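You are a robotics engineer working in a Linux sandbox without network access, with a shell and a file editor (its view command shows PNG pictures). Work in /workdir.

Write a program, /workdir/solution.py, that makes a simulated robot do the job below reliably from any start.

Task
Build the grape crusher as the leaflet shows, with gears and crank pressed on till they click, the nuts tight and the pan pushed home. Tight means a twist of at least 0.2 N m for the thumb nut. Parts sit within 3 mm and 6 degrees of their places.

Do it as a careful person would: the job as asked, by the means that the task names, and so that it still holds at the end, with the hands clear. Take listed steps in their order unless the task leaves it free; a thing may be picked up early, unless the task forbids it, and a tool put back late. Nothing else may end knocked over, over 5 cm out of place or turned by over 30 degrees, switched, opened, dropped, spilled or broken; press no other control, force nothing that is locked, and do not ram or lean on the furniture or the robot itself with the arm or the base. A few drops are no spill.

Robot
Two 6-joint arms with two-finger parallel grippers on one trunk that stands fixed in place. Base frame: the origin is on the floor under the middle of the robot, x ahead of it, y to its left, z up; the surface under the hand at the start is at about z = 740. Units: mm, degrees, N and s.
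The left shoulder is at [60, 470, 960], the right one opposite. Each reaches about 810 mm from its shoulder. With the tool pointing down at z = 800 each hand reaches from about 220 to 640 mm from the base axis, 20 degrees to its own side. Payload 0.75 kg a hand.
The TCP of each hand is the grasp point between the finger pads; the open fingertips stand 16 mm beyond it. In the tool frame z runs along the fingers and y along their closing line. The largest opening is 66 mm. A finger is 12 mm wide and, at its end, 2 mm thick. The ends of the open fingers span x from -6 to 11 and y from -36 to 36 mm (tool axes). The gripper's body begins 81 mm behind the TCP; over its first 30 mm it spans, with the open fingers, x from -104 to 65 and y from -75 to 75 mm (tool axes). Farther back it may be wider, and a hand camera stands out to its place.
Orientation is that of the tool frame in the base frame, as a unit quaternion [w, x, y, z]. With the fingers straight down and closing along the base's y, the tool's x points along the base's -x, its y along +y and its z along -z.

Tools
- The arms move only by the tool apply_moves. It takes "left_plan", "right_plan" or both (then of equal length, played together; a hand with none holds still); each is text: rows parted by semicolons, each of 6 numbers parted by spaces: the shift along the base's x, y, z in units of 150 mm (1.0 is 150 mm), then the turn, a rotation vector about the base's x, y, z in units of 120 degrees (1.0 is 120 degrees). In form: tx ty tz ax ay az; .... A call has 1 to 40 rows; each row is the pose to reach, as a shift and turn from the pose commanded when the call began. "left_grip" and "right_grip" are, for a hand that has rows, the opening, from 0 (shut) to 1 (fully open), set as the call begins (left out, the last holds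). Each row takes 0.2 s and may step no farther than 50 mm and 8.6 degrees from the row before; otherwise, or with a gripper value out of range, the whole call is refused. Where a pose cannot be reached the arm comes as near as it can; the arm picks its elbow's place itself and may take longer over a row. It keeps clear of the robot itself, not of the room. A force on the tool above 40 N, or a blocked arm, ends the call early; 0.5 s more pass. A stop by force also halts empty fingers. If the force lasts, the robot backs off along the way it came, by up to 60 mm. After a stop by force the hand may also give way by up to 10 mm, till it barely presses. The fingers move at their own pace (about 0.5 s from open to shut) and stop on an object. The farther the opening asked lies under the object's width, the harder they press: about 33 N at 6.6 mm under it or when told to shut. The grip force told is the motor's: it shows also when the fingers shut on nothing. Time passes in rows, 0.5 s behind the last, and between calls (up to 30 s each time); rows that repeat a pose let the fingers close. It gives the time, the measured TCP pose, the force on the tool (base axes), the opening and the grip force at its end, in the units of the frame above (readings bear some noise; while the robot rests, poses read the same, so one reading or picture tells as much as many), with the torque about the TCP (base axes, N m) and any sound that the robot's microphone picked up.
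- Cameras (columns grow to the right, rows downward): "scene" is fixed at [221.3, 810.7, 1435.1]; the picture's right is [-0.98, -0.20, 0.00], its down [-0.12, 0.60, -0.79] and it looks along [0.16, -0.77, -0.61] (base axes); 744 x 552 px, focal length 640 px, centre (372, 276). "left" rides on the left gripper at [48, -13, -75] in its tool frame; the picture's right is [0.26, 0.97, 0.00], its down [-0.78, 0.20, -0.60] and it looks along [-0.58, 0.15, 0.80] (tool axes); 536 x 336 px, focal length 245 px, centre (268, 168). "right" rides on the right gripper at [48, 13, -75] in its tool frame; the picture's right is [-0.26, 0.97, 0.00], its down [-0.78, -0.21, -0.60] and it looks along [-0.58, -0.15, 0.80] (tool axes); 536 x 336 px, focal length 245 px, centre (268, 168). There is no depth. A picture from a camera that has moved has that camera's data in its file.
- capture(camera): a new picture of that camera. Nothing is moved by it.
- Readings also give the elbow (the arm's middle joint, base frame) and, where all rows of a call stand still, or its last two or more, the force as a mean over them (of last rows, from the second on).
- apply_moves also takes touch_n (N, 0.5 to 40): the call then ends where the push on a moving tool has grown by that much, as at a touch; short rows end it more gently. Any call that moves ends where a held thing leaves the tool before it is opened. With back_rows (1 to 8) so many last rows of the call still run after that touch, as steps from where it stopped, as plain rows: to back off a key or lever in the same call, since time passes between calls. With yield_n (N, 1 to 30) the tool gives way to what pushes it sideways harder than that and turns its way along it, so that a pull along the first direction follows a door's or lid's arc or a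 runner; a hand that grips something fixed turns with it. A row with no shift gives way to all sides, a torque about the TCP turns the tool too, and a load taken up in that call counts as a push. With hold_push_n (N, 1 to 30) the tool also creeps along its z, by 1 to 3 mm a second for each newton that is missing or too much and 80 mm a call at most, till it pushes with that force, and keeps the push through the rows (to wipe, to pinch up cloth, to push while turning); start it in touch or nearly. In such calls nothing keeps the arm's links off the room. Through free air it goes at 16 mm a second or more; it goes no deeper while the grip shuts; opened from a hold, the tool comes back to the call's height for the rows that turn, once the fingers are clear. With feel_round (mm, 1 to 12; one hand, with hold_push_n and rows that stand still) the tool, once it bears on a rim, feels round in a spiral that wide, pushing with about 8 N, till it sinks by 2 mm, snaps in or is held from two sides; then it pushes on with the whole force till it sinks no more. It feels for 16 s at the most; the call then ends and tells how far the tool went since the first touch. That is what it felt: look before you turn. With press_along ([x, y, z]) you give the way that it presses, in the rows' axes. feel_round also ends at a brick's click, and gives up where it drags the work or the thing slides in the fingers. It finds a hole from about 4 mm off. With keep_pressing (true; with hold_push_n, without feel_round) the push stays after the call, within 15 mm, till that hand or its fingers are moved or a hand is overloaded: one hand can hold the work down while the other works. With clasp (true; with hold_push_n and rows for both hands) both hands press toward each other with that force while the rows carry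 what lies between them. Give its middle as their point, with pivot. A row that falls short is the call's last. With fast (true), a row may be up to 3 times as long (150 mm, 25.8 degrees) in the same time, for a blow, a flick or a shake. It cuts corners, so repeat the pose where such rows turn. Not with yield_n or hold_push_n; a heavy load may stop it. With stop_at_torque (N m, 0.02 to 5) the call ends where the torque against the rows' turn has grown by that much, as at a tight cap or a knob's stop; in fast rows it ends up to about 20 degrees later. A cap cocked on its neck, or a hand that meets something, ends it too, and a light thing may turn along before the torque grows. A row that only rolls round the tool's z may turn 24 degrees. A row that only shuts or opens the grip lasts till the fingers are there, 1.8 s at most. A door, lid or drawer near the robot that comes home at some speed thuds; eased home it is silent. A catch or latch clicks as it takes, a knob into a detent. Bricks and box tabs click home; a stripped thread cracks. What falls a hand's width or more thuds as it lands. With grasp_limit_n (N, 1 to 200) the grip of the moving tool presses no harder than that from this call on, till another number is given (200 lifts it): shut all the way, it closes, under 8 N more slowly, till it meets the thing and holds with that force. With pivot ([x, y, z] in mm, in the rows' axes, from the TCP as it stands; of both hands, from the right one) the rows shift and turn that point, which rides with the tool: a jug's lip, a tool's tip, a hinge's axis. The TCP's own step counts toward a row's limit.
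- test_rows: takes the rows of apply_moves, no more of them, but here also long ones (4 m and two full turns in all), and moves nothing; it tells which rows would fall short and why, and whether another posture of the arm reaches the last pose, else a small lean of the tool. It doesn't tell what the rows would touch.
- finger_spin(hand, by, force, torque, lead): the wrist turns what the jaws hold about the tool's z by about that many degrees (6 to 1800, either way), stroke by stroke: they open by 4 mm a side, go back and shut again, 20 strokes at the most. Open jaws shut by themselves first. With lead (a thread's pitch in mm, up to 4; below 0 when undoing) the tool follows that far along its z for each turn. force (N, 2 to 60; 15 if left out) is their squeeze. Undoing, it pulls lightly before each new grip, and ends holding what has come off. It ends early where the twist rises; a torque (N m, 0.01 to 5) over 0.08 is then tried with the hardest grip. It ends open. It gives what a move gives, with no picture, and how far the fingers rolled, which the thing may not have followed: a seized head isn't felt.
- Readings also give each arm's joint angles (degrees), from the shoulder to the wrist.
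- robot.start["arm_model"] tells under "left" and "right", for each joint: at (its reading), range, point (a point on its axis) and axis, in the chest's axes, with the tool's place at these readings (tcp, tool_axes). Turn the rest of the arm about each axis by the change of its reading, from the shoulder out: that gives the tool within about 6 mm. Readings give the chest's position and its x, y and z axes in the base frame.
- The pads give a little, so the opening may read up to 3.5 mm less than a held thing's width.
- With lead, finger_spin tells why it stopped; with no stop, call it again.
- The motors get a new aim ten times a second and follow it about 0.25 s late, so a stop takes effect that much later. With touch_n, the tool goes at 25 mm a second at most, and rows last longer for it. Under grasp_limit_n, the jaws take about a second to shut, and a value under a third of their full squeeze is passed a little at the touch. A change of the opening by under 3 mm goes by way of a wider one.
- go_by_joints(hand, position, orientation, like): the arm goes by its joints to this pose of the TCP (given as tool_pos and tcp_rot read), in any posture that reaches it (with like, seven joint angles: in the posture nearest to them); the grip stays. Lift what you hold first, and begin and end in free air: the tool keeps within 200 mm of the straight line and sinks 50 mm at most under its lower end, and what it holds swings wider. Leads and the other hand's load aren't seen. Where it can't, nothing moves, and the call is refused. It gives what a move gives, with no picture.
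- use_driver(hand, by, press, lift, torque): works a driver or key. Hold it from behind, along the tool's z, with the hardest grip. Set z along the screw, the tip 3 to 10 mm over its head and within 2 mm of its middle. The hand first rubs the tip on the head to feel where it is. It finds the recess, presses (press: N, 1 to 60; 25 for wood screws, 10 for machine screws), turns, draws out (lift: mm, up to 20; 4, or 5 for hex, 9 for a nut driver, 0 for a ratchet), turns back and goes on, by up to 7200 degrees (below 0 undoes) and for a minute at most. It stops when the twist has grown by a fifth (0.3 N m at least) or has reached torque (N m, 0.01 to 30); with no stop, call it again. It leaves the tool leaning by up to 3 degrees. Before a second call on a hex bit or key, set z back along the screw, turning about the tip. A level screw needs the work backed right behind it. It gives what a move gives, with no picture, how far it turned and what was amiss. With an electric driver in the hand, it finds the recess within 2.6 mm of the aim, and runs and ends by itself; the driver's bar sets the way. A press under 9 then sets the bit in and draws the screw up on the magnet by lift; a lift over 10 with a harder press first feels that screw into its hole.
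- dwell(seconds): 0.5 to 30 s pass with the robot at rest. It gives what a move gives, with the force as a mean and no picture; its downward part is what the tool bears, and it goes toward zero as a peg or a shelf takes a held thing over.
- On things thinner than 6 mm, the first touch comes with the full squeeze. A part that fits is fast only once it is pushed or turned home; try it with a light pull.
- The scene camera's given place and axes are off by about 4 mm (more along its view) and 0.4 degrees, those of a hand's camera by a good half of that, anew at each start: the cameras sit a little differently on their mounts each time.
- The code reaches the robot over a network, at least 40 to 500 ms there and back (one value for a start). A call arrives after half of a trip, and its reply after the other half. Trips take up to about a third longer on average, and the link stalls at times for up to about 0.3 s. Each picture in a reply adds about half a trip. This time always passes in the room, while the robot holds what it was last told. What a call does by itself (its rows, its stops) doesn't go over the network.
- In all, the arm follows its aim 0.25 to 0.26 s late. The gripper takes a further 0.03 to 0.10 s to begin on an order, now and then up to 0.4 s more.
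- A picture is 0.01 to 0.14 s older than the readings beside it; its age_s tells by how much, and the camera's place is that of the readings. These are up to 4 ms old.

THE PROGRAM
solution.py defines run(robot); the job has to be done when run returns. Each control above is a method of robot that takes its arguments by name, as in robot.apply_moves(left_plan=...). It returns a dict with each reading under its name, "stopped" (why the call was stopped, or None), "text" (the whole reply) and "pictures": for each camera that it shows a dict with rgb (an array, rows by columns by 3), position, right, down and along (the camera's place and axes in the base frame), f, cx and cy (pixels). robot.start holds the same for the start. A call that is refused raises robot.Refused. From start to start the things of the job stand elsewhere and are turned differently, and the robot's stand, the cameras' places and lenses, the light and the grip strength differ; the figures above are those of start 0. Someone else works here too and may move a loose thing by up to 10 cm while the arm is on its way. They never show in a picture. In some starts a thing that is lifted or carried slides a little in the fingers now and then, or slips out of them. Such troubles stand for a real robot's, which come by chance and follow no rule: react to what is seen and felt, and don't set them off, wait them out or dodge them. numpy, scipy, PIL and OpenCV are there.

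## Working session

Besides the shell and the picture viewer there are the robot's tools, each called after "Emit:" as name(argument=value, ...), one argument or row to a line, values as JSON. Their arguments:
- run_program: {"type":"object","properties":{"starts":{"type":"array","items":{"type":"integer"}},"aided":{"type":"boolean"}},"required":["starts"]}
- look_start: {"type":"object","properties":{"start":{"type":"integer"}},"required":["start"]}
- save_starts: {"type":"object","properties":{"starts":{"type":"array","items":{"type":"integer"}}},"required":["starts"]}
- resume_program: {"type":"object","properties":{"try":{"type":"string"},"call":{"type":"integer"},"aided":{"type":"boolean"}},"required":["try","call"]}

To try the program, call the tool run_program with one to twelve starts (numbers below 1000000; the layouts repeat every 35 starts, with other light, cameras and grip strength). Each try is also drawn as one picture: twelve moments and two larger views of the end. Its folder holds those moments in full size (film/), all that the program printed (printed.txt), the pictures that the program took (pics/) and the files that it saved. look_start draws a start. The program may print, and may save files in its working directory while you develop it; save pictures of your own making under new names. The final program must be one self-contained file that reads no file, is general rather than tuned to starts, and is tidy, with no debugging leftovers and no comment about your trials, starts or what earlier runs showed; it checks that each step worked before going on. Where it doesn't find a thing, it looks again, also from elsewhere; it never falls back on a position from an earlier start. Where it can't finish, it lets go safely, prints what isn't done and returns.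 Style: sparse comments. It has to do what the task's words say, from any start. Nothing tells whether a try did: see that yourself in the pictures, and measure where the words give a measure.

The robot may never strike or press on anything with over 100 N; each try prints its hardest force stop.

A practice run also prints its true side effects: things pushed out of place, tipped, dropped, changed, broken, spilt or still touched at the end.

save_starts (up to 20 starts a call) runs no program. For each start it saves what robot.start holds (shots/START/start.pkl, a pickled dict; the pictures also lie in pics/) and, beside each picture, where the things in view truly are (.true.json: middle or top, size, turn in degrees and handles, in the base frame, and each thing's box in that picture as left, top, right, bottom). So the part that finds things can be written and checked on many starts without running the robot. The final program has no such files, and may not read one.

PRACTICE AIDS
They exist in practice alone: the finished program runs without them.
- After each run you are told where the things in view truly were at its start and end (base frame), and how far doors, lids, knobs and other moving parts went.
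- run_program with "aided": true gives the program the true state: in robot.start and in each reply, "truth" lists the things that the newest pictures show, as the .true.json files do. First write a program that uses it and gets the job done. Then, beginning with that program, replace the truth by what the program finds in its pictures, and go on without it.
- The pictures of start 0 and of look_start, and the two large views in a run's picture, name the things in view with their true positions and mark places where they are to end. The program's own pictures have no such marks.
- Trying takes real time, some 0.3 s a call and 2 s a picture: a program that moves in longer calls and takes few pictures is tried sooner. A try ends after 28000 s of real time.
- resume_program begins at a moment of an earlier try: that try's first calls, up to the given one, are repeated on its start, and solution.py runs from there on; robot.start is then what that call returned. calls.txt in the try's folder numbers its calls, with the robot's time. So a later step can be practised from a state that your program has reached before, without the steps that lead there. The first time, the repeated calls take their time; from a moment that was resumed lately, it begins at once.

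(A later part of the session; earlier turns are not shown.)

```bash
cd /workdir && ls && wc -l src/*.py && cat mk.sh && ls runs | tail -15
```

```text
mk.sh
old
pics
runs
shots
solution.py
src
start0
tools
v
   204 src/a_geom.py
   102 src/b_models.py
    77 src/c_kin.py
   218 src/d_view.py
    20 src/e1.py
    22 src/e2.py
   135 src/e_calib.py
   225 src/f_arm.py
   217 src/g_room.py
   156 src/h_find.py
   162 src/i_loose.py
   243 src/j_plan.py
   232 src/k_hand.py
   133 src/l_fit.py
   210 src/m_build.py
    28 src/t1.py
    30 src/t10.py
    36 src/t11.py
    19 src/t12.py
    22 src/t2.py
    28 src/t3.py
     6 src/t4.py
    30 src/t5.py
    21 src/t6.py
    16 src/t7.py
    27 src/t8.py
    28 src/t9.py
   165 src/v_core.py
   135 src/x_base.py
    96 src/x_dev.py
  3043 total
#!/bin/bash
cd /workdir; cat src/[a-n]_*.py src/x_dev.py src/$1.py > solution.py; python -c "import ast;ast.parse(open('solution.py').read())"
033_start14
033_start17
033_start9
034_start0
034_start1
034_start12
034_start13
034_start14
034_start17
034_start2
034_start28
034_start32
034_start5
034_start7
034_start9
```

```bash
cd /workdir && cat src/x_dev.py src/t8.py && tail -20 runs/034_start5/log.txt
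```

```text
import pickle, time as _time
_LOG = open('log.txt', 'w')
def say(*a):
    _LOG.write(' '.join(np.array2string(np.asarray(x), precision=2, suppress_small=True) if isinstance(x, np.ndarray) else '%.2f' % x if isinstance(x, float) else str(x) for x in a) + '\n'); _LOG.flush()
_N = [0]
TRUTH = {}
_snap, _call = Bench.view_of, Link.call
def _view_of(self, arm, picture):
    v = _snap(self, arm, picture); v.n = _N[0]; _N[0] += 1
    pickle.dump(dict(pic={k: picture[k] for k in ('position', 'right', 'down', 'along', 'f', 'cx', 'cy')}, rgb=cv2.imencode('.png', v.rgb[..., ::-1])[1], hand=arm.h, q=arm.q, width=arm.width, x=self.cal.x.copy(), base=dict(self.cal.base),
        things=[(t.kind, t.state, t.T) for t in self.things], hold=(arm.held.kind, arm.hold) if arm.held else None, time=self.link.last['time'], truth=self.link.truth), open('v%03d.pkl' % v.n, 'wb'))
    say('  view', v.n, arm.h, 't', float(self.link.last['time']), 'call', self.link.n)
    return v
Bench.view_of = _view_of
Link.n, Link.truth = 0, None
def _linkcall(self, name, **k):
    r = _call(self, name, **k); self.n += 1
    if 'truth' in r: self.truth = r['truth']
    if r.get('stopped'): say('  STOP', name, r['stopped'][:150])
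    for line in r['text'].split('\n'):
        if 'out of reach' in line or line.startswith('heard'): say('  TEXT', self.n, line[:250])
    return r
Link.call = _linkcall
_add = Calibration.add
def _caladd(self, view, name, fit):
    T = self.expect(view, name)[0]; _add(self, view, name, fit)
    say('    cal', name, 'sup', float(fit.support), 'size', int(fit.size), 'strain', float(fit.strain), gap(fit.T, T))
Calibration.add = _caladd

def _trace(cls, name, show=None):
    f = getattr(cls, name)
    def g(self, *a, **k):
        t0 = _time.time()
        try: r = f(self, *a, **k)
        except Trouble as e:
            say('  !', name, e); raise
        if show: say(' ', name, *show(self, r, *a), '(%.1fs cpu-wall)' % (_time.time() - t0) if _time.time() - t0 > 3 and name == 'best_plan' else '')
        return r
    setattr(cls, name, g)
def _leg(g): return '%s:%s/w%d/l%d' % (g.station.role, g.arm.h[0], g.width, angle(g.T[:3, 2], -Z)) + '/tw%d' % norm(g.station.twist) * bool(g.station.twist.any())
_trace(Planner, 'best_plan', lambda s, r, t, *a: (t.kind, t.state, t.T[:3, 3], float(r[1]), [(_leg(a), _leg(b)) for a, b in r[0] or []]))
_trace(Seeker, 'inspect', lambda s, r, k, T, *a: (k, T[:3, 3], '->', *((r.kind, r.T[:3, 3], r.T[2, :3], float(r.merit), float(r.support)) if r else ())))
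_trace(Handler, 'close_on', lambda s, r, arm, t, P, G, w: (t.kind, 'width', arm.width, 'of', w, 'miss', gap(arm.T, P @ G)[3:]))

_see = Handler.see_hold
def _see_hold(self, arm, view, *a):
    H = arm.hold
    fit = _see(self, arm, view, *a)
    if not fit: say('  ! see_hold fails, width', arm.width); return fit
    say('    hold', arm.held.kind, 'sup', float(fit.support), 'size', int(fit.size), 'change', gap(arm.hold, H), 'width', arm.width) if fit.support < 0.55 or np.abs(gap(arm.hold, H)).max() > 2 else 0; return fit
Handler.see_hold = _see_hold
_fin = Fitter.frame_in
def _frame_in(self, view, *a):
    F = _fin(self, view, *a); say('    frame', gap(F, self.frame.T)) if np.abs(gap(F, self.frame.T)).max() > 1.5 or np.abs(gap(F, self.frame.T)).max() < 1e-6 else 0; return F
Fitter.frame_in = _frame_in
for _n in ('set_down', 'regain', 'hand_over'): _trace(Handler, _n, lambda s, r, *a: ('done t', float(s.link.last['time'])))
def checkpoint(b, name):
    say('== checkpoint', name, 'call', b.link.n, 't', float(b.link.last['time']))
    st = dict(prior=b.cal.prior, cal=(b.cal.x, b.cal.cov, b.cal.seen, b.cal.base), wood=b.wood, wall=b.wall, n=b.link.n,
              things=[{k: v for k, v in t.__dict__.items() if k not in ('cal', 'shape')} for t in b.things],
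              arms={h: {k: (b.things.index(v) if k == 'held' and v else v) for k, v in a.__dict__.items() if k not in ('cal', 'link', 'dice')} for h, a in b.arms.items()})
    pickle.dump(st, open('ck_%s.pkl' % name, 'wb'))
    pickle.dump(st['cal'], open('cal.pkl', 'wb'))
def restore(b, st):
    b.cal.x, b.cal.cov, b.cal.seen, b.cal.base = st['cal']; b.wood, b.wall, b.views = st['wood'], st['wall'], []
    b.cal.prior = st.get('prior', b.cal.prior)
    for d in st['things']:
        t = b.add(d['kind'], {**SHAPES, **FIXTURES, 'leaflet': LEAFLET}[d['kind']], d['local']); t.__dict__.update(d)
    b.frame = [t for t in b.things if t.kind == 'frame'][0]
    for h, d in st['arms'].items():
        b.arms[h].__dict__.update(d)
        b.arms[h].inside = None
        if d['held'] is not None: b.arms[h].held = b.things[d['held']]
        b.arms[h].read()
    b.link.n, b.stocked = st['n'], True
#--
_MOVES = open('moves.pkl', 'wb')
_send = Arm.send
def _armsend(self, aims, grip=None, free=True, **k):
    q0, a0, band = self.q.copy(), self.aim.copy(), self.band(self.q)
    r = _send(self, aims, grip, free, **k)
    pickle.dump(dict(h=self.h, q0=q0, a0=a0, q=self.q, aim=self.aim, aims=aims, F=self.force, M=self.torque, free=free, k=k, stop=r, held=self.held and self.held.kind, band=band, n=self.link.n, adrift=self.adrift, width=self.width), _MOVES); _MOVES.flush()
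    return r
Arm.send = _armsend
def truth(b, name, place=None):
    held = [a.T[:3, 3] for a in b.arms.values() if a.held]
    near = put(b.frame.T, place) if place is not None else held[0] if held else b.frame.T[:3, 3]
    T = [t for t in b.link.truth or [] if name.split()[-1] in t['name'] and 'board' not in t['name'] and norm(np.array(t['centre']) - near) < 70]
    fr = [t for t in b.link.truth or [] if 'frame' in t['name']]
    if fr: TRUTH['frame'] = np.array(fr[0]['centre']) + [13, 0, -71]
    t = min(T, key=lambda t: norm(np.array(t['centre']) - near), default=None)
    return 'T%s y%d t%d' % (np.round(t['centre'] - TRUTH.get('frame', 0)).astype(int).tolist(), t['yaw'], t.get('tilt')) if t else ''
def resumed(robot):
    import base64
    b = Builder(robot); restore(b, pickle.loads(base64.b64decode(STATE))); return b

def run(robot):
    import traceback
    b = Builder(robot)
    if 'STATE' in globals():
        import base64; restore(b, pickle.loads(base64.b64decode(STATE)))
    else:
        b.take_stock()
        checkpoint(b, 'stock')
    steps = b.steps()
    names = [n for n, _ in steps]
    only = 'nut%d' % (int(abs(robot.start['left_tool_pos'][0]) * 10) % 4)
    for name, step in steps[names.index(AFTER) + 1 if globals().get('AFTER') in names else 0:]:
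        if name in globals().get('SKIP', ()) or globals().get('ONE_NUT') and name.startswith('nut') and name != only: continue
        for k in range(globals().get('TRIES', 6)):
            try:
                if k: b.regain()
                step(); break
            except Trouble as e:
                say('TROUBLE', name, e)
            except Exception:
                say('CRASH', traceback.format_exc())
            if b.link.last['time'] > globals().get('LIMIT', 1e9): say('TIME UP'); return
        else:
            say('GAVE UP', name); return
        checkpoint(b, name)
        if name == globals().get('UNTIL') or b.link.last['time'] > globals().get('LIMIT', 1e9): return
  view 47 right t 235.70 call 153
  view 48 right t 237.40 call 155
    peck from [ -0.52   0.2    0.05 -49.09  -1.77  -1.23] aside [ 0.  0. -0.]
  view 49 right t 244.30 call 163
CRASH Traceback (most recent call last):
  File "solution.py", line 2428, in run
    step(); break
    ~~~~^^
  File "solution.py", line 2236, in put_pan
    self.seat(arm, local, 50 * X, X, 46, 4)
    ~~~~~~~~~^^^^^^^^^^^^^^^^^^^^^^^^^^^^^^
  File "solution.py", line 2030, in seat
    say('    peck to', miss, 'left', float(left), 'seen', off, arm.force, truth(self, arm.held.kind))
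                                                                          ~~~~~^^^^^^^^^^^^^^^^^^^^^
  File "solution.py", line 2407, in truth
    return 'T%s y%d t%d' % (np.round(t['centre'] - TRUTH.get('frame', 0)).astype(int).tolist(), t['yaw'], t.get('tilt')) if t else ''
                                     ~~~~~~~~~~~~^~~~~~~~~~~~~~~~~~~~~~~
TypeError: unsupported operand type(s) for -: 'list' and 'int'

GAVE UP pan
```

```bash
cd /workdir && cat src/a_geom.py src/b_models.py src/c_kin.py
```

```text
"""Builds the grape crusher with two arms, guided by edge models of its parts in the hand cameras."""
import itertools
import math

import cv2
import numpy as np
from scipy.spatial import ConvexHull
from scipy.spatial.transform import Rotation

TABLE, BOARD = 740.0, 751.0
X, Y, Z = np.eye(3)


class Trouble(Exception):
    """A step did not work."""


# ---------------------------------------------------------------- geometry (mm, degrees)

def unit(v):
    v = np.asarray(v, float)
    return v / np.maximum(np.linalg.norm(v, axis=-1, keepdims=True), 1e-12)


def norm(v):
    return float(np.linalg.norm(v))


def angle(a, b):
    return math.degrees(math.acos(np.clip(unit(a) @ unit(b), -1, 1)))


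def rot(axis, deg):
    x, y, z = axis
    c, s = math.cos(math.radians(deg)), math.sin(math.radians(deg))
    d = 1 - c
    return np.array([[c + x * x * d, x * y * d - z * s, x * z * d + y * s],
                     [x * y * d + z * s, c + y * y * d, y * z * d - x * s],
                     [x * z * d - y * s, y * z * d + x * s, c + z * z * d]])


def rmat(v):
    return rot(unit(v), norm(v))


def rvec(R):
    return np.degrees(Rotation.from_matrix(R).as_rotvec())


def onto(a, b):
    """The least rotation that takes direction a to b."""
    axis = np.cross(a, b)
    if norm(axis) < 1e-9:
        axis = np.cross(a, X if abs(a[0]) < 0.9 else Y)
    return rot(unit(axis), angle(a, b))


def pose(R=None, p=(0, 0, 0)):
    T = np.eye(4)
    if R is not None:
        T[:3, :3] = R
    T[:3, 3] = p
    return T


def at(*p):
    return pose(None, p)


def inv(T):
    return pose(T[:3, :3].T, -T[:3, :3].T @ T[:3, 3])


def put(T, P):
    return np.asarray(P, float) @ T[:3, :3].T + T[:3, 3]


def shifted(T, d):
    return pose(T[:3, :3], T[:3, 3] + d)


def moved(T, d):
    """T turned by d[:3] about its own origin and shifted by d[3:], in base axes."""
    return pose(rmat(d[:3]) @ T[:3, :3], T[:3, 3] + d[3:])


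def gap(T, T0):
    return np.r_[rvec(T[:3, :3] @ T0[:3, :3].T), T[:3, 3] - T0[:3, 3]]


def about(point, R):
    return pose(R, point - R @ point)


def spread(turn, shift, R=np.eye(3)):
    """A pose covariance from standard deviations about and along the axes of R."""
    B = np.kron(np.eye(2), R)
    return B @ np.diag(np.r_[np.ones(3) * turn, np.ones(3) * shift] ** 2) @ B.T


def box(x0, x1, y0, y1, z0, z1):
    return np.array([[x, y, z] for x in (x0, x1) for y in (y0, y1) for z in (z0, z1)], float)


def prism(outline, axis, a0, a1):
    return np.array([np.insert(np.array(q, float), axis, a) for q in outline for a in (a0, a1)])


def ring(axis, c, r, n=24):
    a = np.arange(n) * 2 * np.pi / n
    P = np.zeros((n, 3))
    P[:, (axis + 1) % 3], P[:, (axis + 2) % 3] = r * np.cos(a), r * np.sin(a)
    return P + c


def cyl(axis, c, r, a0, a1, n=24):
    e = np.eye(3)[axis]
    return np.vstack([ring(axis, c + a0 * e, r, n), ring(axis, c + a1 * e, r, n)])


class Shape:
    """A union of convex solids with sample points along its edges; marks are outlines drawn on a face."""

    def __init__(self, solids, step, marks=()):
        self.solids = solids
        self.V = np.vstack(list(solids) + [m for m, _ in marks])
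        planes, edges, base = [], [], 0
        for k, S in enumerate(solids):
            hull = ConvexHull(S)
            eq = hull.equations
            planes.append(eq[np.unique(np.round(eq, 4) + 0.0, axis=0, return_index=True)[1]])
            for i, tri in enumerate(hull.simplices):
                for j, o in enumerate(hull.neighbors[i]):
                    if o > i and eq[i, :3] @ eq[o, :3] < 0.9995:
                        a, b = np.delete(tri, j) + base
                        edges.append((a, b, eq[i, :3], eq[o, :3], k))
            base += len(S)
        for M, n in marks:
            edges += [(base + i, base + (i + 1) % len(M), n, n, -1) for i in range(len(M))]
            base += len(M)
        self.first = np.cumsum([0] + [len(p) for p in planes[:-1]])
        self.planes = np.vstack(planes)
        rows = []
        for a, b, n1, n2, k in edges:
            length = norm(self.V[a] - self.V[b])
            m = max(1, round(length / step))
            rows += [(a, b, (i + 0.5) / m, k, length / m, *n1, *n2) for i in range(m)]
        rows = np.array(rows)
        a, b, t = rows[:, 0].astype(int), rows[:, 1].astype(int), rows[:, 2:3]
        P, n1, n2 = self.V[a] * (1 - t) + self.V[b] * t, rows[:, 5:8], rows[:, 8:11]
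        cos = (n1 * n2).sum(1, keepdims=True)
        out = [self.depth(P + 0.1 * d) > 0 for d in (unit(n1 * cos - n2) + 0.3 * n1, unit(n2 * cos - n1) + 0.3 * n2, n1 + n2)]
        mark, convex, hollow = rows[:, 3] < 0, out[0] & out[1] & out[2], (out[0] ^ out[1]) & ~out[2]
        self.a, self.b, self.t = a, b, t
        self.P, self.T, self.n1, self.n2, self.length = P, unit(self.V[b] - self.V[a]), n1, n2, rows[:, 4]
        self.round, self.hollow = (cos[:, 0] > 0.85) & ~mark, hollow & ~mark
        self.keep(mark | convex | hollow)
        self.dots = np.vstack([self.V, self.P])
        self.low, self.high = self.V.min(0), self.V.max(0)
        self.mid = (self.low + self.high) / 2
        self.radius = np.linalg.norm(self.V - self.mid, axis=1).max()

    def keep(self, which):
        for name in ('a', 'b', 't', 'P', 'T', 'n1', 'n2', 'length', 'round', 'hollow'):
            setattr(self, name, getattr(self, name)[which])

    def depth(self, P):
        """Roughly the distance of each point from the shape, below zero inside."""
        return np.maximum.reduceat(P @ self.planes[:, :3].T + self.planes[:, 3], self.first, axis=1).min(1)

    def hides(self, eye, P, grow=-0.05):
        d0 = self.planes[:, :3] @ eye + self.planes[:, 3] - grow
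        rate = (P - eye) @ self.planes[:, :3].T
        rate[np.abs(rate) < 1e-9] = -1e-9
        t = -d0 / rate
        enter = np.maximum.reduceat(np.where(rate < 0, t, 0.0), self.first, axis=1)
        leave = np.minimum.reduceat(np.where(rate > 0, t, 1.0), self.first, axis=1)
        return (enter < leave).any(1)

    def seen(self, eye):
        """Indices of the edge samples in sight from eye, and which of them lie on an outline."""
        f1, f2 = (((eye - self.P) * n).sum(1) > 0 for n in (self.n1, self.n2))
        i = np.flatnonzero(np.where(self.round, f1 ^ f2, f1 | f2))
        i = i[~self.hides(eye, self.P[i])]
        return i, (f1 ^ f2)[i] & ~self.hollow[i]


def apart(a, A, b, B, enough):
    """Roughly the gap between two placed shapes, if it is less than enough."""
    C = inv(B) @ A
    middle = put(C, a.mid)
    if norm(middle - np.clip(middle, b.low, b.high)) > a.radius + enough:
        return enough
    for shape, P in ((b, put(C, a.dots)), (a, put(inv(C), b.dots))):
        P = P[((P > shape.low - enough) & (P < shape.high + enough)).all(1)]
        if len(P):
            enough = min(enough, shape.depth(P).min())
    return enough


def apart_all(shape, T, others, enough):
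    for other, U in others:
        enough = apart(shape, T, other, U, enough)
    return enough


# ---------------------------------------------------------------- shapes (x away from the robot, y to its left, as built in)

def frame_shape():
    S = [box(-92, 66, -100, 100, 0, 9), box(44, 56, -92, 92, 9, 87), box(-56, -44, -92, 92, 57, 87)]
    for s in (-1, 1):
        for t in (-1, 1):
            S.append(prism([(t * 92, 87), (t * 31.5, 87), (t * 31.5, 112.5), (t * 32.7, 115), (t * 92, 115)], 0, s * 44, s * 56))
            S.append(cyl(2, np.array([s * 50, t * 80, 0]), 2.8, 115, 142, 16))
        S.append(prism([(-10.5, 87), (10.5, 87), (10.5, 112.5), (9.3, 115), (-9.3, 115), (-10.5, 112.5)], 0, s * 44, s * 56))
        S.append(prism([(-56, s * 92), (-56, s * 47.5), (-53, s * 45.5), (-44, s * 45.5), (-44, s * 92)], 2, 9, 57))
        S += [box(-44, 44, s * 92, s * 84, 9, 115), box(-44, 44, s * 45.5, s * 51, 9, 57)]
    return Shape(S, 4)


def finger_shape():
    blade = [(x, y, 16) for x in (8.36, -1.54) for y in (-0.12, 1.17)]
    blade += [(21.75, 5.87, -54), (-26.95, 7, -54), (18.98, 23.89, -36.52), (-19.61, 23.89, -36.52), (21.75, 24.83, -54), (-26.95, 24.83, -54)]
    return Shape([np.array(blade), cyl(1, np.array([18.8, 0, -49.7]), 8.3, 6.2, 26, 18), box(-18, 19.2, 7.3, 25.7, -81, -54)], 2)


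def roller_board_shape():
    S = [box(-119.7, 179.5, -227.3, 31.7, 0, 10.5)]
    for x, y in itertools.product((-50, 50), (0, -70)):
        S.append(box(x - 4, x + 4, y - 14, y + 14, 10.5, 30))
        S += [prism([(y + t * 14, 30), (y + t * 5.6, 30), (y + t * 5.6, 36), (y + t * 7.8, 40.7), (y + t * 14, 40.7)], 0, x - 4, x + 4) for t in (-1, 1)]
    for y in (-136.1, -200.1):
        S += [box(50.3, 61.7, y - 10.8, y + 10.8, 10.5, 69.5), cyl(0, np.array([0, y, 56.3]), 3.3, 30.5, 50.3, 12)]
    return Shape(S, 4)


def hopper_board_shape():
    return Shape([box(-76, 223.3, -41.7, 217.5, 0, 10.5), box(23.6, 35.3, -10.8, 10.8, 10.5, 95), cyl(0, Z * 82, 3.3, 2, 23.6, 12)], 4)


def leaflet_shape():
    shape = Shape([prism([(0, 4), (150, 264), (190, 4)], 1, -211, 211)], 8)
    shape.keep(shape.P[:, 0] < shape.P[:, 2] * 0.577)
    return shape


def pan_shape():
    S = [box(-48, 48, -42.4, 42.4, -21.6, -19.6), box(-73.6, -49.8, -8, 8, -7, 7)]
    for s in (-1, 1):
        S += [box(s * 47.8, s * 49.8, -40.4, 40.4, -21.6, 21.6), box(-45.8, 45.8, s * 42.4, s * 44.4, -21.6, 21.6)]
        S += [prism(np.array([(49.8, 40.4), (48.6, 43.2), (45.8, 44.4), (45.8, 42.4), (47.8, 40.4)]) * [s, t], 2, -21.6, 21.6) for t in (-1, 1)]
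    return Shape(S, 3)


def hopper_shape():
    S, rims = [], ((38.6, 33.1, 1.7), (44.8, 42, 47.8))
    for s in (-1, 1):
        S += [box(s * 38.6, s * 57, -90.2, 90.2, 0, 1.7), box(-38.6, 38.6, s * 33.1, s * 90.2, 0, 1.7)]
        S.append(np.array([(s * (x + d), t * (y + d), z) for x, y, z in rims for d in (0, 1.7) for t in (-1, 1)]))
        S.append(np.array([(t * (x + d), s * (y + d), z) for x, y, z in rims for d in (0, 1.7) for t in (-1, 1)]))
    return Shape(S, 3, [(ring(2, np.array([x, y, 1.7]), 3.7, 12), Z) for x, y in STUDS])


def block_shape():
    S = [box(-9, 9, -10, 10, -8.3, -0.9)]
    for s in (-1, 1):
        S.append(prism([(s * 10, -0.9), (s * 5.4, -0.9), (s * 5.4, 4.8), (s * 10, 8.3)], 0, -9, 9))
        S += [box(t * 9, t * 6.4, s * 10, s * 13.9, -8.3, 8.3) for t in (-1, 1)]
    return Shape(S, 1.5)


def roller_shape(tip, radius):
    o = np.zeros(3)
    return Shape([cyl(0, o, 19.6, -39.6, 39.6, 32), cyl(0, o, 5, -60.3, 60, 16), cyl(0, o, radius, -tip, -60.3, 16)], 3)


def bar_shape():
    holes = [(ring(2, np.array([0, y, z]), 3.6, 12), n) for y in (-80, 80) for z, n in ((9, Z), (0.5, -Z))]
    shape = Shape([box(-7, 7, -90, 90, 0.5, 9)] + [box(-5.4, 5.4, s * 11.4, s * 30.7, -9, 0.5) for s in (-1, 1)], 3, holes)
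    shape.length[np.abs(shape.P[:, 1]) > 75] *= 2.5
    return shape


def gear_shape(bore):
    tooth = prism([(16.8, 2.9), (21, 1.7), (23.4, 0.8), (23.4, -0.8), (21, -1.7), (16.8, -2.9)], 0, -5.35, 5.35)
    S = [cyl(0, np.zeros(3), 17.8, -5.35, 5.35)] + [tooth @ rot(X, 30 * k).T for k in range(12)]
    return Shape(S, 2.5, [(ring(0, s * 5.35 * X, bore, 16), s * X) for s in (-1, 1)])


def crank_shape():
    knob = np.vstack([cyl(0, Z * -46.3, 8.7, -30.2, -8.8, 16), cyl(0, Z * -46.3, 7, -35.2, -2.8, 16)])
    S = [cyl(0, np.zeros(3), 10.6, -9.2, 9.2), box(-2.8, 4.8, -6.6, 6.6, -51.2, 0), knob]
    return Shape(S, 2, [(ring(0, s * 9.2 * X, 6, 16), s * X) for s in (-1, 1)])


def nut_shape():
    o = np.zeros(3)
    return Shape([cyl(2, o, 12.9, -3, 8), cyl(2, o, 6.5, -8, -3, 16)], 2, [(ring(2, s * 8 * Z, 3, 12), s * Z) for s in (-1, 1)])


STUDS = list(itertools.product((50, -50), (80, -80)))
FRAME, FINGER, LEAFLET = frame_shape(), finger_shape(), leaflet_shape()
FIXTURES = {'frame': FRAME, 'roller board': roller_board_shape(), 'hopper board': hopper_board_shape()}
SHAPES = {'pan': pan_shape(), 'hopper': hopper_shape(), 'block': block_shape(), 'bar': bar_shape(), 'nut': nut_shape(),
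          'short roller': roller_shape(70.3, 4.1), 'long roller': roller_shape(90.5, 4.8),
          'yellow gear': gear_shape(5), 'red gear': gear_shape(5.9), 'crank': crank_shape()}


# ---------------------------------------------------------------- the arms' geometry

SIDE = {'left': -1, 'right': 1}
RANGE = np.array([[-100, -90, 24, -145, 10, -168], [110, 68, 168, 145, 119, 168.0]])
DOWN = np.diag([-1.0, 1.0, -1.0])
STIFFNESS = np.array([1.15, 3.5, 2.8, 1.1, 1.2, 0.38])  # N m a degree
TIP = np.array([2.5, 0, 16.0])
UPPER, FORE, HAND = np.array([59.6, 0, 299.9]), 300.0, 199.7


def shoulder(h):
    return np.array([60, -470 * SIDE[h], 960.0])


def chain(h, q):
    """The tool's pose, and each joint's axis and a point on it."""
    s = SIDE[h]
    A = rot(Z, s * q[0]) @ rot(Y, q[1])
    B = A @ rot(Y, q[2])
    C = B @ rot(Z, s * q[3])
    R = C @ rot(Y, q[4]) @ rot(Z, s * q[5])
    base = shoulder(h)
    elbow = base + A @ UPPER
    wrist = elbow + B[:, 2] * FORE
    axes = np.array([s * Z, A[:, 1], A[:, 1], s * B[:, 2], C[:, 1], s * R[:, 2]])
    return pose(R, wrist + R[:, 2] * HAND), axes, np.array([base, base, elbow, wrist, wrist, wrist])


def fk(h, q):
    return chain(h, q)[0]


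def jacobian(h, q):
    T, axes, points = chain(h, q)
    return np.hstack([axes, np.cross(axes, T[:3, 3] - points) * math.pi / 180]).T


def ik(h, T):
    """The joint angles for the poses T with the elbow up and the wrist unflipped; NaN where they are out of reach."""
    s, R = SIDE[h], T[..., :3, :3]
    x, y, z = np.moveaxis(T[..., :3, 3] - R[..., 2] * HAND - shoulder(h), -1, 0)
    upper, kink = norm(UPPER), math.atan2(UPPER[0], UPPER[2])
    d = np.sqrt(x * x + y * y + z * z)
    d = np.where((d > 130) & (d < upper + FORE - 0.3), d, np.nan)
    q0 = np.arctan2(y, x)
    q1 = np.arctan2(np.hypot(x, y), z) - np.arccos((upper ** 2 + d * d - FORE ** 2) / (2 * upper * d)) - kink
    q2 = math.pi + kink - np.arccos((upper ** 2 + FORE ** 2 - d * d) / (2 * upper * FORE))
    c0, s0, c, n = (f(a)[..., None] for a in (q0, q1 + q2) for f in (np.cos, np.sin))
    out, side = c0 * R[..., 0, :] + s0 * R[..., 1, :], c0 * R[..., 1, :] - s0 * R[..., 0, :]
    up, along = c * out - n * R[..., 2, :], n * out + c * R[..., 2, :]
    q3, q4, q5 = np.arctan2(side[..., 2], up[..., 2]), np.arccos(np.clip(along[..., 2], -1, 1)), np.arctan2(along[..., 1], -along[..., 0])
    return np.degrees(np.stack([s * q0, q1, q2, s * q3, q4, s * q5], -1))


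def within_reach(h, T):
    """The pose T, drawn toward the shoulder if the arm would have to stretch for it."""
    out = T[:3, 3] - T[:3, 2] * HAND - shoulder(h)
    return shifted(T, -unit(out) * max(norm(out) - 599, 0))


def strain(q):
    """How awkward a posture is: 0 well inside the joints' working range, infinite outside it."""
    room = np.minimum(q - RANGE[0], RANGE[1] - q)
    cost = np.maximum(1 - room / [20, 15, 25, 60, 20, 25], 0) ** 2 @ [1, 1, 2, 1, 1, 1]
    return np.where((room > 0).all(-1), cost, np.inf)


def leverage(h, q):
    """Each joint's share of the arm's weight, about 1 with the arm stretched out level."""
    T, axes, points = chain(h, q)
    masses = [(1, (points[1] + points[2]) / 2, 0.8), (2, (points[2] + points[3]) / 2, 0.9), (4, T[:3, 3] - T[:3, 2] * 120, 0.9)]
    torque = np.zeros(6)
    for last, p, m in masses:
        torque[:last + 1] += m * (np.cross(p - points, -Z) * axes).sum(1)[:last + 1]
    return torque / [1, 1200, 500, 72, 72, 1]
```

```bash
cd /workdir && cat src/f_arm.py src/g_room.py
```

```text
# ---------------------------------------------------------------- moving an arm

class Link:
    """The robot's controls and its latest readings."""

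    def __init__(self, robot):
        self.robot, self.last, self.arms, self.clicks = robot, robot.start, {}, 0

    def call(self, name, **options):
        reply = getattr(self.robot, name)(**options)
        self.clicks += sum('click' in line or 'snap' in line for line in reply['text'].splitlines() if line.startswith('heard'))
        if 'left_tool_pos' in reply:
            self.last = reply
            for arm in self.arms.values():
                arm.read()
        return reply


class Arm:
    """One arm. Each joint rests within a band of friction round its command; the bands are learnt as it moves."""

    def __init__(self, link, h, cal):
        self.link, self.h, self.cal = link, h, cal
        self.held, self.inside, self.adrift, self.worn = None, None, False, False
        self.read()
        self.aim, self.opening = self.q.copy(), 66.0
        self.lags = np.c_[np.zeros(6), [0, 1.8, 0.9, 0.2, 0.3, 0], np.ones(6)]
        self.vague = np.tile(np.diag([0.15, 0.4, 0.15]) ** 2, (6, 1, 1))
        self.dice = np.random.default_rng(0)

    def read(self):
        r, h = self.link.last, self.h
        w, x, y, z = r[h + '_tcp_rot']
        T = pose(Rotation.from_quat([x, y, z, w]).as_matrix(), r[h + '_tool_pos'])
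        q = np.delete(np.array(r[h + '_joint angles'], float), 2)
        weight = np.repeat([1 / 0.04, 1 / 0.12], 3)
        J = jacobian(h, q) * weight[:, None]
        self.q = q + np.linalg.solve(J.T @ J + np.eye(6) / 0.08 ** 2, J.T @ (gap(T, fk(h, q)) * weight))
        self.force, self.torque = np.array(r[h + '_force']), np.array(r[h + '_wrist_torque'])
        self.width = r[h + '_gripper_width']

    @property
    def T(self):
        return self.cal.tool(self.h, self.q)

    def joints(self, T):
        return self.cal.joints(self.h, T)

    def terms(self, q, way):
        lever = leverage(self.h, q)
        band = [0.35, 0.1, 0.15, 0.13, 0.13, 0.2] + np.abs(lever) * [0, 1, 0.4, 0, 0, 0]
        return np.c_[np.ones(6), lever, -band * way]

    def band(self, q):
        """The middle and the half width of the band, as reading minus command."""
        parts = self.terms(q, -1) * self.lags
        return parts[:, 0] + parts[:, 1], np.maximum(parts[:, 2], 0.02)

    def unsure(self, by):
        self.vague[:, 0, 0] = np.minimum(self.vague[:, 0, 0] + np.square(by), np.maximum(self.vague[:, 0, 0], max(np.max(by), 0.2) ** 2))

    def set_posture(self, q):
        """Goes to these joint commands, whatever the wrist's posture is now."""
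        T = fk(self.h, q)
        x, y, z, w = Rotation.from_matrix(T[:3, :3]).as_quat().tolist()
        self.link.call('go_by_joints', hand=self.h, position=T[:3, 3].tolist(), orientation=[w, x, y, z], like=np.insert(q, 2, 0).tolist())
        self.aim, self.adrift = q.copy(), False

    def send(self, aims, grip=None, free=True, **options):
        """Plays joint commands as rows; returns why it stopped early, or None."""
        before = self.q
        if grip is not None:
            options[self.h + '_grip'], self.opening = float(np.clip(grip / 66, 0, 1)), grip
        rest = list(aims)
        while rest:
            start = fk(self.h, self.aim)
            rows = np.array(list(itertools.takewhile(lambda d: norm(d[:3]) < 160, (gap(fk(self.h, q), start) for q in rest[:40]))))
            options[self.h + '_plan'] = '; '.join(' '.join('%.6f' % v for v in np.r_[d[3:] / 150, d[:3] / 120]) for d in rows)
            reply = self.link.call('apply_moves', **options)
            self.aim, rest = rest[len(rows) - 1].copy(), rest[len(rows):]
            self.unsure(0.04 + 0.001 * min(norm(rows[-1, 3:]), 100) + (norm(rows[-1, :3]) > 1e-4) * np.array([0.05, 0.08, 0.15, 0.2, 0.2, 0.2]))
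            if reply['stopped']:
                self.aim = self.q.copy()
                self.unsure(0.8)
                return reply['stopped']
            if 'out of reach' in reply['text']:
                self.set_posture(self.q)
                return 'out of reach'
        if free:
            self.learn(before, aims)
        return None

    def learn(self, before, aims):
        """Corrects the bands by where the joints came to rest."""
        middle, half = self.band(self.q)
        q, way, last = before, np.zeros(6), aims[-1]
        for aim in aims:
            new = np.clip(q, aim + middle - half, aim + middle + half)
            dragged = np.abs(new - q) > 0.01
            q, way, last = new, np.where(dragged, np.sign(new - q), way), np.where(dragged, aim, last)
        went = self.q - before
        moving = np.abs(went) > 0.11
        way = np.where((way == 0) & moving, np.sign(went), way)
        for j, f in enumerate(self.terms(self.q, way)):
            surprise = self.q[j] - last[j] - f @ self.lags[j]
            if way[j] and (moving[j] or surprise * way[j] < 0):
                gain = self.vague[j] @ f / (f @ self.vague[j] @ f + 0.1 ** 2)
                self.lags[j] += gain * surprise
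                self.vague[j] -= np.outer(gain, f @ self.vague[j])

    def rows(self, marks, step):
        """Cuts a path through joint commands into rows of at most step mm."""
        out, last = [], self.aim
        for q in marks:
            size = np.abs(q - last).max()
            probe = [fk(self.h, last + (q - last) * t) for t in np.linspace(0, 1, 2 + int(size / 15))]
            gaps = np.array([gap(a, b) for a, b in zip(probe[1:], probe)]) * (len(probe) - 1)
            turn, shift = np.linalg.norm(gaps.reshape(-1, 2, 3), axis=2).max(0)
            n = max(1, math.ceil(max(shift / step, turn / 8, size / 14)))
            out += [last + (q - last) * (i + 1) / n for i in range(n)]
            last = q
        return out

    def follow(self, path, step=45.0, force=0 * Z, **options):
        """Moves the joints through the path, each command leading its joint across the band and by a force to push with."""
        last, marks = self.q, []
        for n, q in enumerate(path):
            way, size = np.clip((q - last) / 0.05, -1, 1), np.abs(q - last).max()
            shares = ([0.4 / size] if n == 0 and size > 1 else []) + [1 - d / size for d in (2.5, 0.6) if n == len(path) - 1 and size > 2 * d]
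            for share in shares + [1]:
                via = last + (q - last) * share
                middle, half = self.band(via)
                marks.append(via - middle + half * way + self.lead(via, force))
            last = q
        return self.send(self.rows(marks, step), **options)

    def line(self, T, pace=10.0, start=None):
        """The joints along the straight way to T."""
        start = self.T if start is None else start
        d = gap(T, start)
        n = max(1, math.ceil(max(norm(d[3:]) / pace, norm(d[:3]) / (pace / 2))))
        path = [self.joints(moved(start, d * i / n)) for i in range(n + 1)]
        if np.abs(np.diff(path, axis=0)).max() > 60:
            raise Trouble('the wrist would have to flip')
        return path[1:]

    def shift(self, to, point=(0, 0, 0), along=Z, pace=3.0, start=None, **options):
        """Brings a point of the tool straight to a place by rows without a turn, which the arm follows best.

        Each row is the one that misses least over draws of the bands; a miss along one way counts less."""
        q = self.q if start is None else start
        first = self.cal.tool(self.h, q)
        origin, command, aim, aims = put(first, point), fk(self.h, self.aim), self.aim, []
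        draws = self.lags + np.einsum('jab,njb->nja', np.linalg.cholesky(self.vague), self.dice.normal(size=(16, 6, 3)))
        low, high = ((self.terms(q, way) * draws).sum(2) for way in (1, -1))
        low, high, Q = np.minimum(low, q - aim + 0.03), np.maximum(high, q - aim - 0.03), np.tile(q, (16, 1))
        W = np.diag([0.3] * 3 + [1.0] * 3)
        W[3:, 3:] -= 0.65 * np.outer(along, along)
        n = max(1, math.ceil(norm(to - origin) / pace))
        for i in range(n):
            T, J, K = self.cal.tool(self.h, q), jacobian(self.h, q), np.linalg.inv(jacobian(self.h, aim))[:, 3:]
            J[3:] += np.cross(J[:3].T, T[:3, :3] @ point).T * math.pi / 180
            need = np.r_[gap(first, T)[:3], origin + (to - origin) * (i + 1) / n - put(T, point)]
            best = need[3:]
            for size in (9, 4, 1.5, 0.6, 0.2):
                U = best + self.dice.normal(size=(300, 3)) * size * (np.arange(300) > 0)[:, None]
                A = (aim + U @ K.T)[:, None]
                miss = ((np.clip(Q, A + low, A + high) - q) @ J.T - need) @ W
                best = U[((miss ** 2).sum(2).mean(1) + 0.0005 * ((U - need[3:]) ** 2).sum(1)).argmin()]
            m = max(1, math.ceil(norm(best) / (pace + 2)))
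            aims += [ik(self.h, shifted(command, best * (k + 1) / m)) for k in range(m)]
            command, aim = shifted(command, best), aims[-1]
            if not np.isfinite(aim).all():
                raise Trouble('a pose is out of reach')
            Q = np.clip(Q, aim + low, aim + high)
            q = Q.mean(0)
        self.meant = q
        return self.send(aims, **options)

    def settle(self, T, point, within, along, tries, askew=1.3):
        """Corrects in small steps till a point of the tool is where the pose T has it, less exactly along one way."""
        for n in range(tries):
            miss, turned = put(T, point) - put(self.T, point), n == 0 and norm(gap(T, self.T)[:3]) > askew
            if norm(miss - 0.7 * along * (miss @ along)) < within and not turned:
                return
            if self.follow([self.joints(T)]) if turned else self.shift(put(T, point), point, along):
                return

    def slide(self, T, point, way, within=0.7, reach=8.0):
        """Moves along a way to a pose, most gently at first, till the tool is there or is held up; returns what is left."""
        def left():
            return (put(T, point) - put(self.T, point)) @ way

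        start = left()
        for _ in range(2):
            if left() > max(start - 4, within):
                self.shift(put(T, point) - way * max(start - 6, 0), point, way, free=False)
        if left() > start - 4:
            return left()
        before = np.inf
        while within < left() < before - 1.2:
            before = left()
            if self.follow(self.line(shifted(T, way * min(reach - before, 2.5))), 10, free=False):
                break
        return left()

    def lead(self, q, force, point=TIP):
        """How far the commands must be ahead of the joints for a point of the tool to push with a force."""
        T, axes, points = chain(self.h, q)
        return np.cross(axes, put(T, point) - points) @ force / 1000 / STIFFNESS

    def push(self, force, point, way, rest=3, **options):
        """Leans with a force on what a point of the tool touches, ready to follow it along a way."""
        middle, half = self.band(self.q)
        rate = np.linalg.solve(jacobian(self.h, self.q), np.r_[0, 0, 0, way])
        aim = self.q - middle + half * np.clip(rate / 0.02, -1, 1) + self.lead(self.q, force, point)
        return self.send(self.rows([aim], 10) + [aim] * rest, free=False, **options)

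    def relax(self, grip=None):
        return self.send(self.rows([self.q - self.band(self.q)[0]], 20), grip, free=False)

    def grip(self, width, rows=1, **options):
        return self.send([self.aim] * rows, grip=width, free=False, **options)


# ---------------------------------------------------------------- the work place

def hand_shapes(h):
    blade = FINGER.solids[0].copy()
    blade[:4] = [(x, y, 16) for x in (9.5, -4) for y in (0, 2)]
    body = [box(-18, 18, -75, 75, -98, -73), box(-24, 24, -26, 26, -130, -98), box(-36, 36, -36, 36, -235, -125),
            prism([(-104, -88), (-62, -100), (-20, -115), (-20, -140), (-108, -122)], 1, -23, 23),
            put(nominal_mount(h), box(-9, 9, -9, 9, -19, -1))]
    return Shape([blade] + FINGER.solids[1:], 3), Shape(body, 7)


HANDS = {h: hand_shapes(h) for h in SIDE}
TRUNK = Shape([box(-300, 175, -610, 610, 740, 840)] + [cyl(2, shoulder(h) * [1, 1, 0], r, 840, z, 12) for h in SIDE for r, z in ((115, 860), (88, 1030))], 60)
WALL = -645.0
PARKED = np.array([-12, -42, 130, 0, 85, 0.0])
ON_BOARDS = {'short roller': ('roller board', at(0, 0, 36)), 'long roller': ('roller board', at(0, -70, 36)),
             'yellow gear': ('roller board', at(42.5, -136.1, 55.3)), 'red gear': ('roller board', at(42.5, -200.1, 55.3)),
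             'crank': ('hopper board', at(12.6, 0, 80.5))}


class Thing:
    """Something on the table; its pose is kept relative to a fixture if it has an anchor."""

    def __init__(self, cal, kind, shape, local, anchor=None, state='fixed'):
        self.cal, self.kind, self.shape, self.local, self.anchor, self.state = cal, kind, shape, local, anchor, state
        self.way, self.sure, self.failures = 25 * Z, False, 0

    @property
    def T(self):
        return self.cal.fixture(self.anchor) @ self.local if self.anchor else self.local

    def put_at(self, T, anchor=None):
        self.anchor, self.local = anchor, inv(self.cal.fixture(anchor)) @ T if anchor else T


def leaning(azimuth, tilt, roll):
    """The tool's axes when it points down, tilted toward an azimuth."""
    return rot(rot(Z, azimuth) @ -Y, tilt) @ rot(Z, azimuth + roll) @ DOWN


class Bench:
    """What stands where, and how the hands get about and look."""

    def __init__(self, robot):
        self.link, self.cal, self.things, self.wall = Link(robot), Calibration(), [], -600.0
        self.lost_at, self.stocked, self.bumped = np.array([450, 0, TABLE]), False, False
        self.arms = self.link.arms = {h: Arm(self.link, h, self.cal) for h in SIDE}

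    def add(self, kind, shape, local, anchor=None, state='fixed'):
        self.things.append(Thing(self.cal, kind, shape, local, anchor, state))
        return self.things[-1]

    def around(self, *skip):
        return [(t.shape, t.T) for t in self.things if t.state != 'held' and t not in skip]

    def ground(self, P):
        """The height of the table or the board under each point."""
        z = np.full(np.shape(P)[:-1], TABLE)
        for t in self.things:
            if t.kind.endswith('board'):
                Q = put(inv(t.T), P)[..., :2]
                z[((Q > t.shape.low[:2]) & (Q < t.shape.high[:2])).all(-1)] = TABLE + 10.5
        return z

    def gap_to(self, shape, T, others, enough, floor=TABLE):
        low = put(T, shape.V).min(0)
        enough = min(enough, low[2] - floor, low[1] - self.wall)
        return apart_all(shape, T, others + [(TRUNK, np.eye(4))] * bool(low[0] < 200), enough)

    def room(self, h, T, width, others, enough=8.0):
        """The free space round a hand; its body needs more of it than its fingers."""
        finger, body = HANDS[h]
        enough = self.gap_to(body, T, others, enough + 4) - 4
        for L in jaws(width):
            enough = self.gap_to(finger, T @ L, others, enough, TABLE - 2)
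        return enough

    def hand_parts(self, h, T, width):
        finger, body = HANDS[h]
        return [(body, T)] + [(finger, T @ L) for L in jaws(width)]

    def park(self, arm):
        if np.abs(arm.q - PARKED).max() > 8:
            self.route(arm, PARKED)

    def travel(self, arm, goal, opening=None):
        """Parks the other arm, then goes to a pose."""
        self.park(self.other(arm))
        self.route(arm, arm.joints(goal), opening)

    def other(self, arm):
        return next(a for a in self.arms.values() if a is not arm)

    def in_way_of(self, arm):
        """The other hand and what it holds."""
        mate = self.other(arm)
        return self.hand_parts(mate.h, mate.T, mate.width) + ([(mate.held.shape, mate.T @ mate.hold)] if mate.held else [])

    def route(self, arm, goal, opening=None):
        """Goes to joint angles by a way that is clear of everything known."""
        def room(q):
            T = self.cal.tool(arm.h, q)
            free = self.room(arm.h, T, max(arm.width, opening or 0), others, 41 if self.bumped else 16) if chain(arm.h, q)[2][2, 1] > self.wall + 50 else -99
            return T[:3, 3], self.gap_to(arm.held.shape, T @ arm.hold, others, free) if arm.held else free

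        def lifts(q):
            T, found = self.cal.tool(arm.h, q), [[]]
            home, back = unit((shoulder(arm.h) - T[:3, 3]) * [1, 1, 0]), -T[:3, 2]
            for d in (60 * back, 50 * Z, 60 * Z + 50 * back, 120 * Z, 130 * Z + 50 * back, 210 * Z + 40 * back, 30 * Z - 45 * X, 90 * Z - 50 * X, 100 * Z + 60 * home):
                via = self.cal.roughly(arm.h, shifted(T, d))
                if np.isfinite(strain(via)) and np.abs(via - q).max() < 70:
                    found.append([via])
            return found

        def clear(a, b, wanted, slope):
            key = id(a), id(b), wanted
            if key not in known:
                n = 2 + int(np.abs(b - a).max() / 2.5)
                rooms = (room(a + (b - a) * (k + 1) / n) for k in sorted(range(n), key=lambda k: (k + 1) % 4))
                known[key] = all(free >= min(wanted, *(r - 1.5 + slope * norm(p - end) for end, r in ends)) for p, free in rooms)
            return known[key]

        if arm.adrift:
            arm.set_posture(arm.q)
        others, known = self.around() + self.in_way_of(arm), {}
        ends, high = [room(arm.q), room(goal)], np.array([(arm.q[0] + goal[0]) / 2, -25, 95, 0, 80, (arm.q[5] + goal[5]) / 2])
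        routes = [[arm.q] + a + middle + b + [goal] for a, b, middle in itertools.product(lifts(arm.q), lifts(goal), ([], [high]))]
        routes.sort(key=lambda r: np.abs(np.diff(r, axis=0) * [1, 1, 1, 0.5, 0.5, 0.3]).max(1).sum() + 3 * len(r))
        for wanted, slope, step in [(40, 0.4, 25)] * self.bumped + [(15, 0.2, 30 if arm.held else 45), (12, 0.06, 20), (7, 0.02, 15)]:
            for marks in routes:
                legs = list(zip(marks, marks[1:]))
                if all(clear(a, b, wanted, slope) for a, b in legs[-1:] + legs[:-1]):
                    stop = arm.follow(marks[1:], step, grip=opening)
                    if stop:
                        self.bumped |= 'force' in stop or 'blocked' in stop
                        raise Trouble('the %s arm was stopped on its way: %s' % (arm.h, stop))
                    return
        raise Trouble('the %s arm finds no free way' % arm.h)

    # ------------------------------------------------------------ looking

    def view_of(self, arm, picture):
        view = View(picture)
        view.hand, view.q, view.T = arm.h, arm.q.copy(), self.cal.camera(arm.h, arm.q)
        view.set_fingers(arm.T, arm.width)
        return view

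    def snap(self, arm, calibrate=True):
        view = self.view_of(arm, self.link.call('capture', camera=arm.h)['pictures'][arm.h])
        if calibrate and not arm.held:
            self.calibrate(view)
        return view

    def refresh(self, *views):
        for view in views:
            view.place(self.cal.camera(view.hand, view.q))

    def calibrate(self, view, names=tuple(FIXTURES)):
        """Fits the fixtures that a view shows, and learns from them."""
        taken = False
        for thing in self.things:
            if thing.kind in names:
                self.refresh(view)
                T, doubt = self.cal.expect(view, thing.kind)
                others = self.around(thing)
                sight = Sight(view, thing.shape, T, others)
                if len(sight.i) > 40 and sight.lines(T)[3].sum() > 250:
                    slack = spread(0.12, 0.3) if thing.kind == 'frame' else spread(0.4, 1.5)
                    fit = locate(view, thing.shape, T, doubt, others, slack)
                    if not (fit.support > 0.6 and fit.strain < 30) and self.stocked and fit.size > 900:
                        wide = locate(view, thing.shape, T, doubt + spread([0, 0, 3], [15, 15, 0]), others, slack)
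                        if wide.support > max(0.72, fit.support + 0.1 * (fit.strain < 30)) and wide.strain < 20:
                            self.cal.loosen(thing.kind, 15, 3)
                            fit = wide
                    if fit.support > 0.6 and fit.strain < 30:
                        self.cal.add(view, thing.kind, fit)
                        taken = True
        self.refresh(view)
        return taken

    def viewpoints(self, h, point, distance):
        """Tool poses that show a point over the fingertips, with their joints and what they cost."""
        x, y, _ = point - shoulder(h)
        outward = math.degrees(math.atan2(y, x))
        R = [leaning(outward + a, tilt, roll) for tilt in (0, 18, 34, 50) for a in ((-70, -35, 0, 35, 70) if tilt else (0,))
             for roll in range(-135, 181, 45)]
        spot = self.cal.mount(h)[:3, 3] + unit([-0.29, -0.06 * SIDE[h], 1]) * distance
        T = np.array([pose(r, point - r @ spot) for r in R])
        q = self.cal.roughly(h, T)
        return T, q, strain(q) + np.abs((q - self.arms[h].q) * [1, 1, 1, 0.6, 0.6, 0.5]).max(1) / 90

    def look_at(self, point, distance, arms=None, unlike=(), skip=(), slope=55, size=12):
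        """Takes a picture of a point, from another side than the views that it shall be unlike."""
        others, options = self.around(*skip), []
        rim = point + np.array([[0, 0, 0], [1, 0, 0], [-1, 0, 0], [0, 1, 0], [0, -1, 0]]) * size
        for arm in arms or self.arms.values():
            for T, q, cost in zip(*self.viewpoints(arm.h, point, distance)):
                if np.isfinite(cost):
                    eye = put(T, self.cal.mount(arm.h)[:3, 3])
                    cost += ((angle(point - eye, -Z) - 90 + slope) / 25) ** 2
                    cost += sum(3 * max(1 - angle(point - eye, point - v.eye) / 40, 0) for v in unlike)
                    options.append((cost, arm, T, eye))
        best = None
        for cost, arm, T, eye in sorted(options, key=lambda o: o[0]):
            if best and cost > best[0]:
                break
            if self.room(arm.h, T, 66, self.around(), 20) > 14:
                cost += 4 * np.any([shape.hides(put(inv(U), eye), put(inv(U), rim)) for shape, U in others] or [[False]], 0).mean()
                if not best or cost < best[0]:
                    best = cost, arm, T
        if not best:
            raise Trouble('no hand can look at a place')
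        _, arm, T = best
        self.travel(arm, T, None if arm.held else 66)
        return self.snap(arm)
```

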